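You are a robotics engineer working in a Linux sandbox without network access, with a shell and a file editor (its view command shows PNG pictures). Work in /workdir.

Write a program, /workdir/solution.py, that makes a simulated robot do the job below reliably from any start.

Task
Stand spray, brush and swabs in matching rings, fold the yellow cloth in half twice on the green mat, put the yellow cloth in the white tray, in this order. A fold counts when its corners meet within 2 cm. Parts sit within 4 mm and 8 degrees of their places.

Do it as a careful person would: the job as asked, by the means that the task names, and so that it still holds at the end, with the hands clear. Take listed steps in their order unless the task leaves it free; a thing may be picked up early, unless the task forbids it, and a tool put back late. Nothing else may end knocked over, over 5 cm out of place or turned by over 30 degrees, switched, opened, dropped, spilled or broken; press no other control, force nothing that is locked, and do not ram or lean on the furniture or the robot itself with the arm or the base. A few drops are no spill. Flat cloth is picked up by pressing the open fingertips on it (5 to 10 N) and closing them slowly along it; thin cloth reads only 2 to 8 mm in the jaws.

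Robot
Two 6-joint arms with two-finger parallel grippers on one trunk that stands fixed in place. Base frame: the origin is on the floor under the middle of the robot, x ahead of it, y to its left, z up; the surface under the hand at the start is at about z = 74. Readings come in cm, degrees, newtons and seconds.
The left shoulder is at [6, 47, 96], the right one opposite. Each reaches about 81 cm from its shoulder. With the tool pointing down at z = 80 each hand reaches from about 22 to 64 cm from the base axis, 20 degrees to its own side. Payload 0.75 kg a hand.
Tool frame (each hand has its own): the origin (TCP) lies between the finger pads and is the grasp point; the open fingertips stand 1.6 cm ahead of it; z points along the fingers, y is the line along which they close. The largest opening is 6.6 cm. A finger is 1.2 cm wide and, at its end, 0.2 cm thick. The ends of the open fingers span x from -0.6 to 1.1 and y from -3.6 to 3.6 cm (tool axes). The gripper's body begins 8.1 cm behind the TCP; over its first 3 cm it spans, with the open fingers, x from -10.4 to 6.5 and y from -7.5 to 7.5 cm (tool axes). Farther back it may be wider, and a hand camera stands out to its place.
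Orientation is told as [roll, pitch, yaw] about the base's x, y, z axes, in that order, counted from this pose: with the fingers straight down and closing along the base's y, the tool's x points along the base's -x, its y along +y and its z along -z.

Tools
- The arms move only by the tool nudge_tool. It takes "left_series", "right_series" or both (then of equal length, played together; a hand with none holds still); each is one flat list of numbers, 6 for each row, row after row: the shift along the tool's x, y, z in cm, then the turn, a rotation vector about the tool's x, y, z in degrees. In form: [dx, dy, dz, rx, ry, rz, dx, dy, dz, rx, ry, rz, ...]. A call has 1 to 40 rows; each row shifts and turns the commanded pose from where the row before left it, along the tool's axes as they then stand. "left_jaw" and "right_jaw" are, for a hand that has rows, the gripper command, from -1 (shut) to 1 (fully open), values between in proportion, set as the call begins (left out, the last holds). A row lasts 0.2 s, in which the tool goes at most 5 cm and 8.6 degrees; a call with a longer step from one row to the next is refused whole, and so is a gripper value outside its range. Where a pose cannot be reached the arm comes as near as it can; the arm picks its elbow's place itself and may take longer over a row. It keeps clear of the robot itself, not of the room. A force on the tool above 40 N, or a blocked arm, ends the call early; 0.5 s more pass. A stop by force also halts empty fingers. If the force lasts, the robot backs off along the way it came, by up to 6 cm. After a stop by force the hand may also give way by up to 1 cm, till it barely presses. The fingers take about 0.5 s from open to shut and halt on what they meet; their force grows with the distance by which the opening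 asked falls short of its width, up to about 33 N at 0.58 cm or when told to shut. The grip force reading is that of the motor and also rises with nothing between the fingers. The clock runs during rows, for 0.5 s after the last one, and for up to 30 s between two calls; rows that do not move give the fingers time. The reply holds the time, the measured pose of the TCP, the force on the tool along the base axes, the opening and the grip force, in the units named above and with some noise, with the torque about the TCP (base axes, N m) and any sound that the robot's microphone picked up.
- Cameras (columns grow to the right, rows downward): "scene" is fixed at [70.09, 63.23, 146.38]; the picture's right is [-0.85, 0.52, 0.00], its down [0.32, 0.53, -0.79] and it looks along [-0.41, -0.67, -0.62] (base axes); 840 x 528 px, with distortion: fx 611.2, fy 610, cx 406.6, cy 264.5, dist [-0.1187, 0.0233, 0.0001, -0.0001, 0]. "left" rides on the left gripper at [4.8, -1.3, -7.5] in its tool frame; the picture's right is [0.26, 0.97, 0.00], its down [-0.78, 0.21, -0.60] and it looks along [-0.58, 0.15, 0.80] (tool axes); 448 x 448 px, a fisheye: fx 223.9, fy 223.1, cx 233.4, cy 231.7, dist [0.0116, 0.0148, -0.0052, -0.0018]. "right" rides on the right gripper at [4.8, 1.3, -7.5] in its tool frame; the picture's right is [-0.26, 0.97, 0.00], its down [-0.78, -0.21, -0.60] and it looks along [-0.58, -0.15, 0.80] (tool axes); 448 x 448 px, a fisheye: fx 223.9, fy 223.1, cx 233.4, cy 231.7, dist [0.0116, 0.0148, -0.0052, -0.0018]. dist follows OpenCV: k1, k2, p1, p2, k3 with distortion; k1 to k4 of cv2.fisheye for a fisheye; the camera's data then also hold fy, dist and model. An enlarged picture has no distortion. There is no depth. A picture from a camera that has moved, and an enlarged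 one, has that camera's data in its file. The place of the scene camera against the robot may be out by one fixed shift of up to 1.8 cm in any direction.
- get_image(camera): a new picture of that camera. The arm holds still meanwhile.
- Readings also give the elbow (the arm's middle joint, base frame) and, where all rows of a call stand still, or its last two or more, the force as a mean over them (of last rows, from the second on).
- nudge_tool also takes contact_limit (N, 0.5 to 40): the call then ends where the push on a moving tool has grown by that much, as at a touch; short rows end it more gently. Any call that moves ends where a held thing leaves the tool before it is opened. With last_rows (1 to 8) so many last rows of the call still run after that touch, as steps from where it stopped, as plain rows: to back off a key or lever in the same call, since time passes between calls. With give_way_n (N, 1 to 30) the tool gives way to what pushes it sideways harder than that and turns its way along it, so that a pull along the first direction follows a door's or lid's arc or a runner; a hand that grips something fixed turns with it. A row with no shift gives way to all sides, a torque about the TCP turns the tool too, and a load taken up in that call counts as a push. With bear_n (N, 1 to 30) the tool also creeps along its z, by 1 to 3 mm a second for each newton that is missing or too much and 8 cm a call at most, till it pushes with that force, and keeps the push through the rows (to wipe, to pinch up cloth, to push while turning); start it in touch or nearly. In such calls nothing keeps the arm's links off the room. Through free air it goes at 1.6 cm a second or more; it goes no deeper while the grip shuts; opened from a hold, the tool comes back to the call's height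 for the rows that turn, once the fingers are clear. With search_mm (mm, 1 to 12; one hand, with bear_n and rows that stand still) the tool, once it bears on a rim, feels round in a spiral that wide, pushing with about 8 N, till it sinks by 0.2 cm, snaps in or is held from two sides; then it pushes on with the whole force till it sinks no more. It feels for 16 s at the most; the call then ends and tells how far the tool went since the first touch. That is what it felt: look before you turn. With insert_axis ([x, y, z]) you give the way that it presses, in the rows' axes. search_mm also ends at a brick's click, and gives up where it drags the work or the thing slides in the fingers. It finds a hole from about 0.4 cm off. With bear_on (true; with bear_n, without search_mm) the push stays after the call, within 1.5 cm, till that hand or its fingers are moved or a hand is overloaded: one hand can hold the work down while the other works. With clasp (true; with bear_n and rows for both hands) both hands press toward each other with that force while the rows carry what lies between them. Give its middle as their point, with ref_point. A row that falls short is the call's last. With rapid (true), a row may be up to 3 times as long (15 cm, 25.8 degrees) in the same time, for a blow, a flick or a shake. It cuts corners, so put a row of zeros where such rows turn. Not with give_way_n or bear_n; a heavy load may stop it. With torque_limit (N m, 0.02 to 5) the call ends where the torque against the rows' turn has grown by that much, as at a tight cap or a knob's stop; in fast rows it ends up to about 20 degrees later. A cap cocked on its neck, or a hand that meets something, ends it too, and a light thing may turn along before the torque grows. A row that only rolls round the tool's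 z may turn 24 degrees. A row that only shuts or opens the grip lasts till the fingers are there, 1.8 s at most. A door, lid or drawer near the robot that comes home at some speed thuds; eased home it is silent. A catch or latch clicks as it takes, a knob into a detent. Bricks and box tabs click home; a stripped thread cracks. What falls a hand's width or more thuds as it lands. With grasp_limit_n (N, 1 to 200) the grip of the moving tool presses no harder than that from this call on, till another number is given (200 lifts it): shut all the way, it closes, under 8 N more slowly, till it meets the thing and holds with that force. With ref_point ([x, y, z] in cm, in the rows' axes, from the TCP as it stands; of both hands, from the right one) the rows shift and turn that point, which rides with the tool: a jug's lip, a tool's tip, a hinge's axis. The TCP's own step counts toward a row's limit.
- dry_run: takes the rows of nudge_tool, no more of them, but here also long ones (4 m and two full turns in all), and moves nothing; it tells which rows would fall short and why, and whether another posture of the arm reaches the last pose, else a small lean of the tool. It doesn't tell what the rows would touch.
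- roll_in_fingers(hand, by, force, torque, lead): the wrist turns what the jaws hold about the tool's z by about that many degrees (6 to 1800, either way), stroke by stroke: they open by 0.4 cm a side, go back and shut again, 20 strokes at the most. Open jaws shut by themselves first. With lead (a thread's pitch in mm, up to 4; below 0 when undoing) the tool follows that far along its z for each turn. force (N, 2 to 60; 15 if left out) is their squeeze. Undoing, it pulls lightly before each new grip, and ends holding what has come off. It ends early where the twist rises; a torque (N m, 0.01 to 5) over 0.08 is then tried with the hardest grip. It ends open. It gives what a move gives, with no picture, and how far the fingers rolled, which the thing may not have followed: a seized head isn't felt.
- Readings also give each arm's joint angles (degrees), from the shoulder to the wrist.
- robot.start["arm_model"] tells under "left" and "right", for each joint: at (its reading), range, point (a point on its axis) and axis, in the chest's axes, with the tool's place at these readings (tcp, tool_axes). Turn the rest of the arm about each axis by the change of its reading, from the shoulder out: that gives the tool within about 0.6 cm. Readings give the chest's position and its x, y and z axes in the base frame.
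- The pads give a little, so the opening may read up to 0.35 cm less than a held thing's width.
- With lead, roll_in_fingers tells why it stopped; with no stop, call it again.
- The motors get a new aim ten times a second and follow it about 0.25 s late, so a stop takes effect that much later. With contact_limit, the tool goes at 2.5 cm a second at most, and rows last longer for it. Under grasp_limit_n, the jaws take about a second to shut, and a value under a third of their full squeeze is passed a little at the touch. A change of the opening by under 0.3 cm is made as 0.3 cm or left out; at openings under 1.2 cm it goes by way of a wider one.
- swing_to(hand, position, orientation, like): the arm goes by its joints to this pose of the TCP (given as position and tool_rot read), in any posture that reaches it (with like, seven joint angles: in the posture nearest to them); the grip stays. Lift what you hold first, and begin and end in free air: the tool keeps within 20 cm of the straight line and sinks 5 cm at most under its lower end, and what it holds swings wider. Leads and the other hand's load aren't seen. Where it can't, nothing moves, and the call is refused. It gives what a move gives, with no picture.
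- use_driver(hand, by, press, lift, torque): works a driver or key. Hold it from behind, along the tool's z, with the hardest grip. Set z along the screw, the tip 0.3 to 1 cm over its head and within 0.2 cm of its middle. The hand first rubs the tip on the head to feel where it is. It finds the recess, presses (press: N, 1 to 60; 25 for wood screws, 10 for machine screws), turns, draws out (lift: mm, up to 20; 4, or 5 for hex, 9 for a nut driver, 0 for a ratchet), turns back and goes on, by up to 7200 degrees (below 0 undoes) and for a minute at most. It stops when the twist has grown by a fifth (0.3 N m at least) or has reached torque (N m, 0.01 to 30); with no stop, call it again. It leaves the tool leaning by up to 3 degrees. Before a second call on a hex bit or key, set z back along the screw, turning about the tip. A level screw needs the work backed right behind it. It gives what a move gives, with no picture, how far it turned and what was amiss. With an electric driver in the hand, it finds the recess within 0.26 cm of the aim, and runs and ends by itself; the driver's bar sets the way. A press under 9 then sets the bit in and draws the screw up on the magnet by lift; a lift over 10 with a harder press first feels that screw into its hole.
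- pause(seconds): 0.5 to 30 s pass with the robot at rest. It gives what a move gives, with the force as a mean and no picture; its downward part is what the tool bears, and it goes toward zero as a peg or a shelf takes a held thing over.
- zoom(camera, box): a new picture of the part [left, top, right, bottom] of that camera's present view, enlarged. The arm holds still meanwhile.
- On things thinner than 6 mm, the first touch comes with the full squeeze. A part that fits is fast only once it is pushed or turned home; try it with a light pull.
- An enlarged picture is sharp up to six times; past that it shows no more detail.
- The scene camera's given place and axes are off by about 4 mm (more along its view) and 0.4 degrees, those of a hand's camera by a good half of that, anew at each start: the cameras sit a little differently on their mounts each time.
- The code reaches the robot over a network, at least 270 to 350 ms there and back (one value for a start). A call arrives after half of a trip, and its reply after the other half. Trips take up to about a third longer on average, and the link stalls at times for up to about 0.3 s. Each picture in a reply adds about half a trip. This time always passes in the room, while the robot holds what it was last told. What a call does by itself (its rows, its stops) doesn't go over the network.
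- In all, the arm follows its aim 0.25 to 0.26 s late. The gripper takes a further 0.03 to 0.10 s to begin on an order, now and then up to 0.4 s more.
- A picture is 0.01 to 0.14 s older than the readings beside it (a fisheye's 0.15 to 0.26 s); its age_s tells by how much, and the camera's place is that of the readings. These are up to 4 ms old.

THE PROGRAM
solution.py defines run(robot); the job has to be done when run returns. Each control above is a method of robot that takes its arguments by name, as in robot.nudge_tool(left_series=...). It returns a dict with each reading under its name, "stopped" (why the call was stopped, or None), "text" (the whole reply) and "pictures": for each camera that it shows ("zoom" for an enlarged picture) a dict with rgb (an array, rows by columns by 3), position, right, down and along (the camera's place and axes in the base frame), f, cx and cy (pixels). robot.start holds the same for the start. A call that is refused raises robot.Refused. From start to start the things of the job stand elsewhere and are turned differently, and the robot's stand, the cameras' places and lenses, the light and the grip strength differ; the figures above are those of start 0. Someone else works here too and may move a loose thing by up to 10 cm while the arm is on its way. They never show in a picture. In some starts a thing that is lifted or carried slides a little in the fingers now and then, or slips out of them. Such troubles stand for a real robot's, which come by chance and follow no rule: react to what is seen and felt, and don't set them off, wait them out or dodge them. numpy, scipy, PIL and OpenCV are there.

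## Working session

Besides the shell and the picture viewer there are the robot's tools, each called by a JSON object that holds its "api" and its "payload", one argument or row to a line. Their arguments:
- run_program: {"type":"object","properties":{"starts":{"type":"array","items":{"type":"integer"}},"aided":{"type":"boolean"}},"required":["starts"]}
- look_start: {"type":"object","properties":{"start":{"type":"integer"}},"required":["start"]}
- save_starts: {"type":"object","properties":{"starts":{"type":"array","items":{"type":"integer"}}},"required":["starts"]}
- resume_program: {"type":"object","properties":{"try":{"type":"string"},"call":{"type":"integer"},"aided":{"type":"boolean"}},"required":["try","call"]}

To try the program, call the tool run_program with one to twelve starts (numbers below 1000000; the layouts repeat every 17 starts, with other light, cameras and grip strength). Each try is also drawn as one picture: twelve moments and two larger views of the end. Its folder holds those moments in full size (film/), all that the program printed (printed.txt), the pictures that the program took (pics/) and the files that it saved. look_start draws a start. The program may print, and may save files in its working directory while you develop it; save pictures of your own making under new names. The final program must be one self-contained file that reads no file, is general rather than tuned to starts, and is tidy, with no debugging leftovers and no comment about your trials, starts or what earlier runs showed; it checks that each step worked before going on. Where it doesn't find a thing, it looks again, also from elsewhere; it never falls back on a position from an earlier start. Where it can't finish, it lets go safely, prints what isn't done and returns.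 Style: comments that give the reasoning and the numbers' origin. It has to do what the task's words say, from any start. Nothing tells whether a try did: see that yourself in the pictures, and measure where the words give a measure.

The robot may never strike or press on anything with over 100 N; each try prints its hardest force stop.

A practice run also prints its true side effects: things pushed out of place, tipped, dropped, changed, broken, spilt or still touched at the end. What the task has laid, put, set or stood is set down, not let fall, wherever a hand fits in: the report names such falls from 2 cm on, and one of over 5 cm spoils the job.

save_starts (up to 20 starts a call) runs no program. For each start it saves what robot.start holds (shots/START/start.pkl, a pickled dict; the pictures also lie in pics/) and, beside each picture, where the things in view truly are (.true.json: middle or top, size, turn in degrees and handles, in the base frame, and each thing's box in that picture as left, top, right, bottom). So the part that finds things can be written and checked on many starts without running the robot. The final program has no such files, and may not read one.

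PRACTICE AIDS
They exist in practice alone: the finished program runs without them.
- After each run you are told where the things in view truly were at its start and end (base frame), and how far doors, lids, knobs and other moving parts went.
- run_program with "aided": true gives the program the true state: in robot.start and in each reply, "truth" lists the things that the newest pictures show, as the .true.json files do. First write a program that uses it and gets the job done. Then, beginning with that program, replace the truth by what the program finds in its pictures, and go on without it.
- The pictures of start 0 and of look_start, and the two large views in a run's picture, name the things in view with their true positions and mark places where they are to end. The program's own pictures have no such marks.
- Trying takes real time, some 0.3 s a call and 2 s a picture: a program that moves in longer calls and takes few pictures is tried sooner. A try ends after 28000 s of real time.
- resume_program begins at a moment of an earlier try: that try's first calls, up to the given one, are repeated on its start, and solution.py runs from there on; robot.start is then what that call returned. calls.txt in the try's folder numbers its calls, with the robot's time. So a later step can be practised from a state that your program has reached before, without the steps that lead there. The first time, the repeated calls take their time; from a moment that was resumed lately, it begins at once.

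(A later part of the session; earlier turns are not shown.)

```bash
cd /workdir; ls src dev; wc -l src/*.py; cat src/x_all.py
```

```text
dev:
c.sh
cam.py
e1.py
e2.py
e3.py
e4.py
e5.py
e6.py
e7.py
f.sh
fit.py
g.sh
kv.py
lib0.py
lib1.py
mk.sh
mont.py
ortho.py
rs.py
t1.py
t10.py
t11.py
t2.py
t3.py
t4.py
t5.py
t6.py
t7.py
t8.py
t9.py
v.sh

src:
a_base.py
b_rig.py
c_mat.py
d_solids.py
dbg.py
e_bench.py
f_items.py
g_cloth.py
mk.sh
old
x_all.py
z_items.py
  168 src/a_base.py
  233 src/b_rig.py
  110 src/c_mat.py
  268 src/d_solids.py
   60 src/dbg.py
  126 src/e_bench.py
  233 src/f_items.py
  217 src/g_cloth.py
  178 src/x_all.py
   12 src/z_items.py
 1605 total
def CORNERS(rig, look=True):
    if look: rig.look()
    return np.array(TRUE('yellow cloth'))

def SCENE(rig, tag, point, m=18):
    v = rig.look(); LOG.image(rig.enlarge(None, v, [point], m).rgb, tag)

def STRIP(rig, tag, away, look=True):
    c = CORNERS(rig, look); f = np.array([away, np.cross(UP, away), UP])
    P(tag, 'c0', c[0], '0-3', (f @ (c[0] - c[3])).round(1), '1-2', (f @ (c[1] - c[2])).round(1), 'top', LOG.truth['yellow cloth']['top_z']); return c

def STACK(rig, tag, away, look=True):
    c = CORNERS(rig, look)[[3, 0, 1, 2]]; d = c - c[0]
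    P(tag, 'x', (d @ away).round(1)[1:], 'y', (d @ np.cross(UP, away)).round(1)[1:], 'z', d[1:, 2].round(1), 'max %.1f' % max(length(a - b) for a in c for b in c), 'top', LOG.truth['yellow cloth']['top_z'])

def rel(t, c):
    d = c - t.point; return np.array([d @ t.out, d @ np.cross(UP, t.out), d[2]]).round(1)

class Folder(Fingers):
    def see(self, layers):
        bench, rig = self.bench, self.rig
        bench.travel({hand: (bench.mat.middle + [-11, 15 * hand.side, 20], tool_axes(0)) for hand in rig.hands},
                     jaws={hand: 0 for hand in rig.hands}, step=4.0)
        views = [bench.locate(hand) for hand in rig.hands] + [rig.look()]
        outline = cloth_outline(views, bench.mat.middle, MAT_TOP + layers * LAYER)
        if outline is None:
            raise Trouble("the yellow cloth was not found")
        LOG.keep('see', *views)
        return Sheet(outline)

    def inspect(self, hand, corner, outward, tag, beyond=3.0):
        pose = hand.within_reach((at_height(corner + outward * beyond, corner[2] + 5.5), tool_axes(bearing(outward) + 180)))
        self.bench.travel({hand: pose}, jaws={hand: 6.6}, step=4.0)
        v = self.bench.locate(hand); z = self.rig.enlarge(hand, v, [corner - outward * 2.0], 4.5); LOG.keep(tag, v, z, guess=corner); LOG.image(z.rgb, tag)

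    def nip(self, hands, sheet, skew):
        W = 4.45; rig = self.rig
        def touch(hand, corners, rim):
            along = turn(UP * skew) @ unit(corners[1] - corners[0]); side = sheet.left * hand.side
            middle = corners.mean(0); middle = middle + side * ((rim - middle) @ side - 1.3)
            return Touch(hand, at_height(middle - along * W / 2, MAT_TOP + LAYER), along, -90 * hand.side)
        def ks(hand): return [0, 3] if hand.side > 0 else [1, 2]
        ts = [touch(h, sheet.corners[ks(h)], sheet.rim(sheet.corners[ks(h)].mean(0), sheet.left * h.side)) for h in hands]
        for n, (h, v) in enumerate(zip(hands, self.hover(ts, W, 7.0))):
            LOG.keep('hover1_' + h.name, v); c = CORNERS(rig, False)
            old = sheet.corners[ks(h)]
            if len(hands) == 1 and h.side < 0: old = old + np.outer([0.3, -0.3], sheet.away)
            cs = [corner_in(v, o, sheet.normals[k], 1.5) for o, k in zip(old, ks(h))]
            rim = rim_in(v, sheet.rim(old.mean(0), sheet.left * h.side), sheet.left * h.side, 1.5)
            P('  hover', h.name, *[None if x is None else (x - c[k])[:2] for x, k in zip(cs, ks(h))], None if rim is None else (rim - old.mean(0))[:2])
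            cs = np.array([o if x is None else x for o, x in zip(old, cs)])
            ts[n] = touch(h, cs, sheet.rim(old.mean(0), sheet.left * h.side) if rim is None else rim)
        self.press(ts, W, V['force']); self.gather(ts, V['force']); self.lift(ts, 2.0)
        for n, t in enumerate(ts):
            t.skew = skew
            if not t.holds:
                P('EMPTYNIP', t.hand.name); self.fails = getattr(self, 'fails', 0) + 1
                if self.fails > 3: raise Trouble('no nip')
                ts[n], = self.nip([t.hand], sheet, 0)
        return ts

    def lopsided(self, t, sheet):
        h = t.hand; ks = [0, 3] if h.side > 0 else [1, 2]
        v = self.bench.locate(h); self.rig.look(); c = CORNERS(self.rig, False); LOG.keep('nip_' + h.name, v, point=t.point)
        cs = [corner_in(v, sheet.corners[k] - sheet.normals[k][0] * 2.8, sheet.normals[k], 2.0) for k in ks]
        seen = None if any(x is None for x in cs) else round((np.mean(cs, 0) - t.point) @ sheet.away, 2)
        P('NIP', h.name, t.lean, h.opening, 'ASYM %.2f' % ((c[ks].mean(0) - t.point) @ sheet.away), 'seen', seen, 'span %.1f' % length(c[ks[0]] - c[ks[1]]), 'z %.1f' % t.point[2])
        if not t.holds: raise Trouble('no nip')

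    def first_fold(self):
        bench, rig = self.bench, self.rig; mat = bench.mat; sheet = self.see(1); self.side = sheet.size
        ts = self.nip(list(rig.hands), sheet, V['skew']) if V['both'] else self.nip([bench.left], sheet, V['skew']) + self.nip([bench.right], sheet, V['skew'])
        start = {t: t.point for t in ts}
        self.follow(ts, lambda t, x: (at_height(start[t], MAT_TOP + 4.2), t.axes), [1])
        for t in ts:
            self.lopsided(t, sheet); t.axes = turn(-UP * t.skew) @ t.axes
        start = {t: t.point for t in ts}; away, u = heading(mat.yaw), heading(mat.yaw - 90)
        span = level(start[ts[0]] - start[ts[1]]); yaw = wrap(mat.yaw - bearing(span))
        hang, extra, clear = 13.7, 5, 2.0
        m0 = (start[ts[0]] + start[ts[1]]) / 2; centre = mat.middle - u * (-0.5 - mat.middle[1]) - away * 2.4 + UP * 0.6; high = centre[2] + hang + clear
        self.follow(ts, lambda t, x: (at_height(start[t], start[t][2] + x * (high - start[t][2])), t.axes), np.linspace(0.25, 1, 4))
        m1 = centre - u * (hang + extra)
        self.follow(ts, lambda t, x: (at_height(m0 + (m1 - m0) * x + turn(UP * yaw * x) @ span * t.hand.side / 2, high), turn(UP * yaw * x) @ t.axes), np.linspace(0.05, 1, 20), 1.5)
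        STRIP(rig, '  hang', away); SCENE(rig, 'hang', at_height(m1, 82), 24)
        self.follow(ts, lambda t, x: (centre + away * length(span) / 2 * t.hand.side - u * (hang + extra) * (1 - x) + UP * (hang + clear) * (1 - x ** 1.4), turn(UP * yaw) @ t.axes), np.linspace(0, 1, 13)[1:])
        rig.stay(hands_of(ts), 2, jaws=jaws_of(ts, 2.4)); self.shift(ts, UP * 5)

    def pinch(self, rims, out, yaws, d, layers, roll, force, leans):
        rig = self.rig; z = MAT_TOP + layers * LAYER * 0.8; w = (d + 1.0) / np.cos(np.radians(roll))
        ts = [Touch(h, at_height(rim - out * d, z), out, yaws[h], roll, leans[h]) for h, rim in rims.items()]
        for t, v in zip(ts, self.hover(ts, w)):
            r = rim_in(v, at_height(rims[t.hand], MAT_TOP + 0.15), out, 2.0); P('  rim', None if r is None else (r - rims[t.hand])[:2]); LOG.keep('hover_' + t.hand.name, v)
            if r is not None: rims[t.hand] = r; t.spot = at_height(r - out * d, z)
        self.press(ts, w, force); self.sweep(ts, w, force)
        if not all(t.holds for t in ts): raise Trouble('EMPTY')
        self.lift(ts, 1.0); s = rig.look()
        for t in ts:
            v = rig.look(t.hand); zz = rig.enlarge(t.hand, v, [t.point], 6); c = CORNERS(rig, False)
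            P('PINCHED', t.hand.name, t.lean, t.hand.opening, 'd %.1f' % ((rims[t.hand] - t.spot) @ out), *(('c1', rel(t, c[1]), 'c2', rel(t, c[2])) if layers == 2 else ()))
            LOG.image(zz.rgb, 'pinch'); LOG.keep('pinch', v, zz, s, point=t.point)
        return ts

    def second_fold(self):
        bench, rig = self.bench, self.rig; L, R = rig.hands
        sheet = self.see(2); c = STRIP(rig, 'FOLD1', sheet.away, False); P('  size', sheet.size, self.side)
        a, b = sheet.corners[0], sheet.corners[3]
        self.inspect(L, b, heading(bearing(sheet.away) + 30), 'far1'); self.inspect(L, a, heading(bearing(sheet.away) + 135), 'near1')
        away = unit(b - a); right = np.cross(away, UP); P('  a b', (a - c[2])[:2], (b - c[0])[:2])
        wide = (sheet.rim(a + away * 2.5, right) - a) @ right
        bench.travel({h: (at_height([31, a[1] - 8 + 14 * h.side], TABLE + 18), tool_axes(90 * h.side)) for h in rig.hands}, step=4.0)
        ts = self.pinch({L: sheet.rim(a + right * 3.0, -away), R: sheet.rim(a + right * (wide - 2.4), -away)}, -away, {L: 90, R: -90}, V['d'], 2, 11, 7, {L: range(34, 43, 2), R: range(20, 5, -2)})
        start = {t: t.point for t in ts}
        ends = {t: at_height(b + mirrored(level(t.spot - a), away) + away * V['over'], MAT_TOP + 1.1) for t in ts}
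        rolls = {t: next((r for r in range(0, 45, 2) if t.hand.reaches(t.pose(ends[t] + away * 3.5, t.rolled(r)))), 30) for t in ts}; P('  rolls', list(rolls.values()))
        def place(t, x):
            f = x if x < 0.5 else 0.5 + np.sin(np.pi * (x - 0.5)) / 2
            return start[t] + f * (ends[t] - start[t]) + UP * 9 * np.sin(np.pi * x), t.rolled(t.roll + (rolls[t] - t.roll) * f)
        self.follow(ts, place, np.linspace(0.05, 0.8, 16)); LOG.keep('near', bench.locate(L), bench.locate(R), rig.look())
        self.follow(ts, place, np.linspace(0.85, 0.999, 4), 0.8); k2 = CORNERS(rig)
        P('  moved', level(k2[0] - c[0]), 'miss', *[t.point - ends[t] for t in ts], L.opening, R.opening, 'c1', rel(ts[0], k2[1]), 'c2', rel(ts[0], k2[2]))
        self.shift(ts, away * 1.6, 0.6, hold=1, jaws=jaws_of(ts, 4.0))
        rig.move({t.hand: [t.within_reach(at_height(t.point + away * 2.5, MAT_TOP + 1.6), t.hand.pose[1])] for t in ts}, step=0.6)
        self.shift(ts, UP * 5.5)
        rig.move({h: [(h.pose[0] + UP * 7 - right * 6 * h.side - away * 6, h.pose[1])] for h in rig.hands}, step=2)
        STACK(rig, 'FOLD2', away)
        bench.travel({R: (bench.mat.middle + [-11, -15, 20], tool_axes(0))}, step=4.0)
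        op, wait = V['iron']
        t = Touch(L, at_height(b + right * 1.0 - away * 1.2, MAT_TOP + 0.8), right, 0); self.hover([t], op)
        m = t.middle(op)
        self.follow([t], lambda t, x: (m + away * x[0] + UP * x[1], t.axes), [(-3.6, 3), (-3.6, 0.5), (0, 0.3)], 0.5)
        rig.stay([L], 8 + wait * 5, **bearing_down([t], 10)); P('  iron at', rel(t, CORNERS(rig)[2]), t.lean); t.spot = t.point
        self.lift([t], 3); STACK(rig, 'IRONED', away)
        self.inspect(L, b + UP * 0.5, heading(bearing(away) + 30), 'far2')

    def put_in_tray(self):
        bench, rig = self.bench, self.rig; L, R = rig.hands
        for views in bench.overviews(bench.beyond_tray()):
            if bench.see_tray(views): break
        sheet = self.see(4); bench.travel({L: bench.parked(L)}, step=4.0); P('  size', sheet.size)
        tray = bench.tray; o = sheet.outline; out, side = -sheet.away, sheet.left
        middle = out * ((o @ out).max() + (o @ out).min()) / 2 + side * ((o @ side).max() + (o @ side).min()) / 2 + UP * MAT_TOP
        roll, d, force = V['T']
        t, = self.pinch({R: sheet.rim(middle, out)}, out, {R: 90}, d, 4, roll, force, {R: range(0, 41, 2)}); STACK(rig, '  gripped', -out, False)
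        u = heading(tray.yaw - 90); yaw = wrap(bearing(u) - bearing(out)); end = at_height(tray.well + u * (7.6 - d), TRAY_FLOOR + 1.0)
        Lt = 11; c0 = level(t.spot - out * Lt); c1 = level(end - u * (Lt + 2))
        s = np.linalg.solve(np.c_[out[:2], u[:2]], (c1 - c0)[:2]); knee = c0 + out * s[0]; r = min(s); H = V['HT']; LR = V['LR']
        def axes(y, x): return turn(UP * y) @ turn(np.cross(UP, out) * (roll * (1 - x) + LR * x)) @ tool_axes(t.yaw, t.lean * (1 - x))
        def curve(t, x):
            a, b = knee - out * r, knee + u * r
            c = (1 - x) ** 2 * a + 2 * x * (1 - x) * knee + x * x * b; dd = unit((1 - x) * (knee - a) + x * (b - knee))
            return at_height(c + dd * Lt, MAT_TOP + 3 + (H - 3) * smooth_step(x / 0.6)), axes(wrap(bearing(dd) - bearing(out)), x)
        self.follow([t], lambda t, x: (at_height(t.spot, MAT_TOP + 3), t.axes), [1], 1.0); STACK(rig, '  up3', -out)
        self.follow([t], curve, np.linspace(0.05, 1, 20), 1.0); STACK(rig, '  curve', -u)
        self.follow([t], lambda t, x: (end - u * 5 * (1 - x) + UP * (MAT_TOP + H - end[2]) * (1 - x ** 1.4), axes(yaw, 1)), np.linspace(0, 1, 6), 1.0)
        SCENE(rig, 'laid', t.point - u * 4, 15); STACK(rig, '  laid', -u, False)
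        if V['back']:
            self.shift([t], -u * V['back'], 0.6, hold=1); STACK(rig, '  pushed', -u); self.shift([t], u * V['back'] * 0.5, 0.6, hold=1)
        rig.stay([R], 2, jaws={R: 2.4}); self.shift([t], UP * 6)
        STACK(rig, 'TRAY', -u); c = CORNERS(rig, False); P('well', (np.array(LOG.truth['yellow cloth']['centre']) - tray.well)[:2], 'c3', (c[3] - tray.well)[:2], 'tray moved', (np.array(TRUE('white tray')[0]) - tray.middle)[:2])
        bench.travel({R: (at_height(tray.well + [6, 2, 0], TABLE + 18), tool_axes(0))}, jaws={R: 6.6})
        v = rig.look(R); z = rig.enlarge(R, v, [tray.well], 12); LOG.image(z.rgb, 'TRAY'); LOG.keep('TRAY', v, z, rig.look())
        corner = tray.well - u * 8 - heading(tray.yaw) * 8 + UP * 0.5
        self.inspect(R, corner, heading(tray.yaw + 135), 'tray3', -1.0)
        c = CORNERS(rig, False); spot = c[2] + u * V['drag'][0] + heading(tray.yaw) * V['drag'][1]
        t = Touch(R, at_height(spot - heading(tray.yaw) * 1.5, TRAY_FLOOR + 0.7), heading(tray.yaw), -90); self.hover([t], 3.0); self.press([t], 3.0, V['drag'][2]); p = t.point
        rig.push({R: -u * 2.5}, 6, **bearing_down([t], V['drag'][2])); P('  dragged', (t.point - p) @ -u); t.spot = t.point; self.lift([t], 3); STACK(rig, 'DRAG', -u); P('  c3 moved', (CORNERS(rig, False)[3] - c[3])[:2])

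V = dict(both=VAR % 2, skew=(0, -5, -9)[VAR % 3], force=8, d=4.0, over=-1.0, iron=((0, 1), (2.5, 1), (0, 6), (2.5, 6))[VAR % 4],
         T=((20, 2.2, 4), (30, 1.6, 4), (40, 1.3, 4))[VAR // 4 % 3], HT=7, LR=(0, -20)[VAR % 2], back=(0, 2.5)[VAR // 2 % 2], drag=((5, 4, 3), (12, 8, 3), (8, 8, 6))[VAR % 3])
def run(robot):
    robot = LOG.wrap(robot)
    try:
        P('V', V); bench = Bench(robot); bench.survey(); F = Folder(bench)
        F.first_fold(); F.second_fold(); F.put_in_tray()
    except Exception as e:
        import traceback; P('TROUBLE', traceback.format_exc()[-700:])
    finally:
        LOG.save()
```

```bash
cd /workdir; cat src/g_cloth.py
```

```text
# ---------------------------------------------------------------- seeing the cloth

LAYER = 0.2   # the cloth's thickness


def level(vector):
    return at_height(vector, 0)


def cloth_border(view, z):
    """The cloth's outline in a view, laid on a level: points and outward normals."""
    pixels, normals, within, beyond = border(view, is_yellow, np.array([1.0, 0.0, -1.0]))
    points, normals = on_level(view, pixels, normals, z)
    # A dark grey neighbour is a finger or an arm in front of the cloth, not its edge.
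    keep = view.shows(points + 0.3 * normals) & (is_green(beyond) | (beyond.max(1) > 0.45 * within.max(1)))
    return points[keep], normals[keep]


def cloth_outline(views, middle, z):
    """The outline of what is yellow in some view and green in none; None if that is no more than a scrap."""
    step, half = 0.2, 36
    grid = table_grid(middle, half, step) + UP * (z - TABLE)
    yellow, green = np.zeros((2, len(grid)), bool)
    for view in views:
        colours, shown = view.colours(grid), view.shows(grid)
        yellow |= is_yellow(colours) & shown
        green |= is_green(colours) & shown
    side = round(len(grid) ** 0.5)
    area = (yellow & ~green).reshape(side, side).astype(np.uint8)
    # The rim of the wooden top beside the table may pass for yellow, but only in strips under 2 cm wide.
    area &= cv2.dilate(cv2.morphologyEx(area, cv2.MORPH_OPEN, np.ones((11, 11))), np.ones((7, 7)))
    area = cv2.morphologyEx(area, cv2.MORPH_OPEN, np.ones((3, 3)))
    LOG.image(np.dstack([area * 255, yellow.reshape(side, side) * np.uint8(255), green.reshape(side, side) * np.uint8(100)]).transpose(1, 0, 2)[::-1, ::-1].copy(), 'map')  # dbg
    contours = cv2.findContours(area, cv2.RETR_EXTERNAL, cv2.CHAIN_APPROX_NONE)[0]
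    contour = max(contours, key=cv2.contourArea, default=None)
    if contour is None or cv2.contourArea(contour) * step ** 2 < 80:
        return None
    return grid.reshape(side, side, 3)[contour[:, 0, 1], contour[:, 0, 0]]


class Sheet:
    """The cloth as it lies, open or folded: a four-sided figure.

    Its corners are counted from the near left one: near left, near right, far right, far left.
    """

    def __init__(self, outline):
        self.outline = outline
        yaw = (cv2.minAreaRect(outline[:, :2].astype(np.float32))[2] + 45) % 90 - 45
        self.away, self.left = heading(yaw), heading(yaw + 90)
        self.normals = [(a * self.away, b * self.left) for a, b in ((-1, 1), (-1, -1), (1, -1), (1, 1))]
        self.corners = np.array([outline[np.argmax(outline @ (a + b))] for a, b in self.normals])
        self.middle = self.corners.mean(0)
        self.size = np.array([np.ptp(outline @ self.away), np.ptp(outline @ self.left)])

    def rim(self, point, out):
        """Where the outline is crossed, going out from a point."""
        offsets = self.outline - point
        beside = np.abs(offsets @ np.cross(UP, out))
        return point + out * (offsets @ out)[beside < beside.min() + 0.8].max()


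def rim_in(view, guess, out, reach):
    """Where the cloth's outline crosses the line through a guess; None if it doesn't show there."""
    points, normals = cloth_border(view, guess[2])
    offsets = (points - guess) @ out
    use = (normals @ out > 0.7) & (np.abs((points - guess) @ np.cross(UP, out)) < 2.0) & (np.abs(offsets) < reach)
    return guess + out * np.median(offsets[use]) if use.sum() > 3 else None


def corner_in(view, guess, normals, reach):
    """Where two edges with about these normals meet near a guess; None if they don't show there."""
    points, outward = cloth_border(view, guess[2])
    corner = guess
    for band in (reach, reach, 0.7, 0.5, 0.5):
        shift = np.zeros(3)
        for normal, other in (normals, normals[::-1]):
            along, out = (corner - points) @ other, (points - corner) @ normal
            # The edges wave over a hand's length, so only their last 5 cm count.
            use = (outward @ normal > 0.8) & (np.abs(out) < band + 0.2 * along) & (along > 0.4) & (along < 5)
            if use.sum() < 5 or np.ptp(along[use]) < 1.2:
                return None
            shift += normal * np.polyfit(along[use], out[use], 1)[1]
        corner = corner + shift
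    return corner


# ---------------------------------------------------------------- touching the cloth

def smooth_step(x):
    x = np.clip(x, 0, 1)
    return x * x * (3 - 2 * x)


def mirrored(vector, normal):
    return vector - 2 * (vector @ normal) * normal


class Touch:
    """A hand's stance on the cloth: one fingertip on `spot`, the other toward `out` from it.

    A positive roll lowers the outer fingertip. Of the two yaws that close along `out`, the nearer to `yaw`
    is taken. Both tips must touch, so the tool may lean only in the plane of its pads: by the first of
    `leans`, away from its shoulder, that the arm can take.
    """

    def __init__(self, hand, spot, out, yaw, roll=0.0, leans=range(0, 41, 2)):
        self.hand, self.spot, self.out, self.roll = hand, spot, out, roll
        self.yaw = min((bearing(out) + 90, bearing(out) - 90), key=lambda choice: abs(wrap(choice - yaw)))
        outward = 1 if abs(wrap(self.yaw - bearing(spot - hand.shoulder))) < 90 else -1
        for self.lean in outward * np.r_[leans, leans[0]]:
            self.axes = self.rolled(roll)
            self.tip = np.array([np.clip(0.06 * self.lean, -0.6, 0.6), 0, TIP])   # leaning, a tip stands on its corner
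            # The soft joints make 8 N from a command about 4 cm under the surface, so that must be in reach too.
            if all(hand.reaches(self.pose(spot + UP * height, self.axes)) for height in (-4.5, 5)):
                break

    def rolled(self, roll):
        return turn(np.cross(UP, self.out) * roll) @ tool_axes(self.yaw, self.lean)

    def pose(self, point, axes):
        return point - axes @ self.tip, axes

    def within_reach(self, point, axes):
        return self.hand.within_reach(self.pose(point, axes), self.tip)

    def middle(self, opening):
        """Where the middle between the tips belongs at an opening: the inner one on its spot, neither in the mat."""
        rise, run = opening * np.sin(np.radians(self.roll)), opening * np.cos(np.radians(self.roll))
        return at_height(self.spot + self.out * run / 2, max(self.spot[2], MAT_TOP + rise) - rise / 2)

    @property
    def point(self):
        """The middle between the fingertips."""
        return self.hand.pose[0] + self.hand.pose[1] @ self.tip

    @property
    def holds(self):
        """Cloth in the jaws reads 0.17 or more, empty jaws read 0."""
        return self.hand.opening > 0.12


def hands_of(touches):
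    return [touch.hand for touch in touches]


def jaws_of(touches, opening):
    return {touch.hand: opening for touch in touches}


def bearing_down(touches, force):
    """The options of a call that presses straight down, however the tools lean."""
    return {"bear_n": force, "insert_axis": unit(sum(-UP @ t.hand.pose[1] for t in touches)).round(3).tolist()}


class Fingers:
    """The small movements of which all work on the cloth is made, for one hand or for both at once."""

    def __init__(self, bench):
        self.bench, self.rig = bench, bench.rig

    def hover(self, touches, opening, height=4.5):
        """Bring hands over their spots, and let their cameras tell where they truly are."""
        self.bench.travel({t.hand: t.pose(t.middle(opening) + UP * height, t.axes) for t in touches},
                          jaws=jaws_of(touches, opening))
        return [self.bench.locate(t.hand) for t in touches]

    def press(self, touches, opening, force):
        """Set the fingertips down. Where they stop tells the hand's height better than its camera did."""
        self.rig.move({t.hand: [t.pose(t.middle(opening) + UP * height, t.axes) for height in (2.5, -0.2)]
                       for t in touches}, step=0.6, pressing=True)
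        self.rig.stay(hands_of(touches), 7, **bearing_down(touches, force))
        for t in touches:
            miss = t.point - t.middle(opening)
            P('  touch', t.hand.name, t.lean, miss, LOG.calls[-1][t.hand.name]['F'])  # dbg
            t.hand.correct(-UP * (miss[2] + 0.07), np.eye(3))   # the cloth gives a little
            t.spot = t.spot + level(miss)

    def gather(self, touches, force):
        """Shut slowly while pressing, so that the cloth rises between the fingers."""
        for _ in range(3):   # the call may end early, when the ridge gives way in the jaws
            if not self.rig.stay(hands_of(touches), 14, jaws=jaws_of(touches, 0), grasp_limit_n=7.9,
                                 **bearing_down(touches, force)):
                break
        self.rig.stay(hands_of(touches), 3, jaws=jaws_of(touches, 0), grasp_limit_n=200)

    def sweep(self, touches, opening, force):
        """Shut by small steps while the hands follow, so that the inner fingers stay put."""
        drifts = []  # dbg
        for narrower in [*np.arange(opening - 0.7, 1.15, -0.7), 0]:   # the gripper takes no finer steps under 1.2
            self.rig.push({t.hand: at_height(t.middle(narrower) - t.point, (t.middle(narrower) - t.middle(opening))[2])
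                           for t in touches}, 2, jaws=jaws_of(touches, narrower), grasp_limit_n=200,
                          **bearing_down(touches, force))
            opening = narrower
            drifts.append([round(float((t.point - t.middle(t.hand.opening)) @ t.out), 1) for t in touches])  # dbg
        self.rig.stay(hands_of(touches), 3, jaws=jaws_of(touches, 0))
        P('  swept', *zip(*drifts), [t.hand.opening for t in touches])  # dbg

    def lift(self, touches, height):
        """Pressing has crept the command down by an unknown length, so it is taken back until the tips rise."""
        for _ in range(5):
            for t in touches:
                t.hand.goal = t.hand.read
            self.rig.move({t.hand: [raised(t.hand.pose, max(height, 1.0))] for t in touches}, step=1.0)
            touches = [t for t in touches if t.point[2] < t.spot[2] + height / 3]
            if not touches:
                break

    def follow(self, touches, place, shares, step=1.2):
        """Lead the fingertips along place(touch, share) = (point, axes)."""
        return self.rig.move({t.hand: [t.within_reach(*place(t, share)) for share in shares] for t in touches},
                             step=step, hold=1)

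    def shift(self, touches, offset, step=1.0, **options):
        self.rig.move({t.hand: [t.within_reach(t.point + offset, t.hand.pose[1])] for t in touches}, step=step, **options)
```

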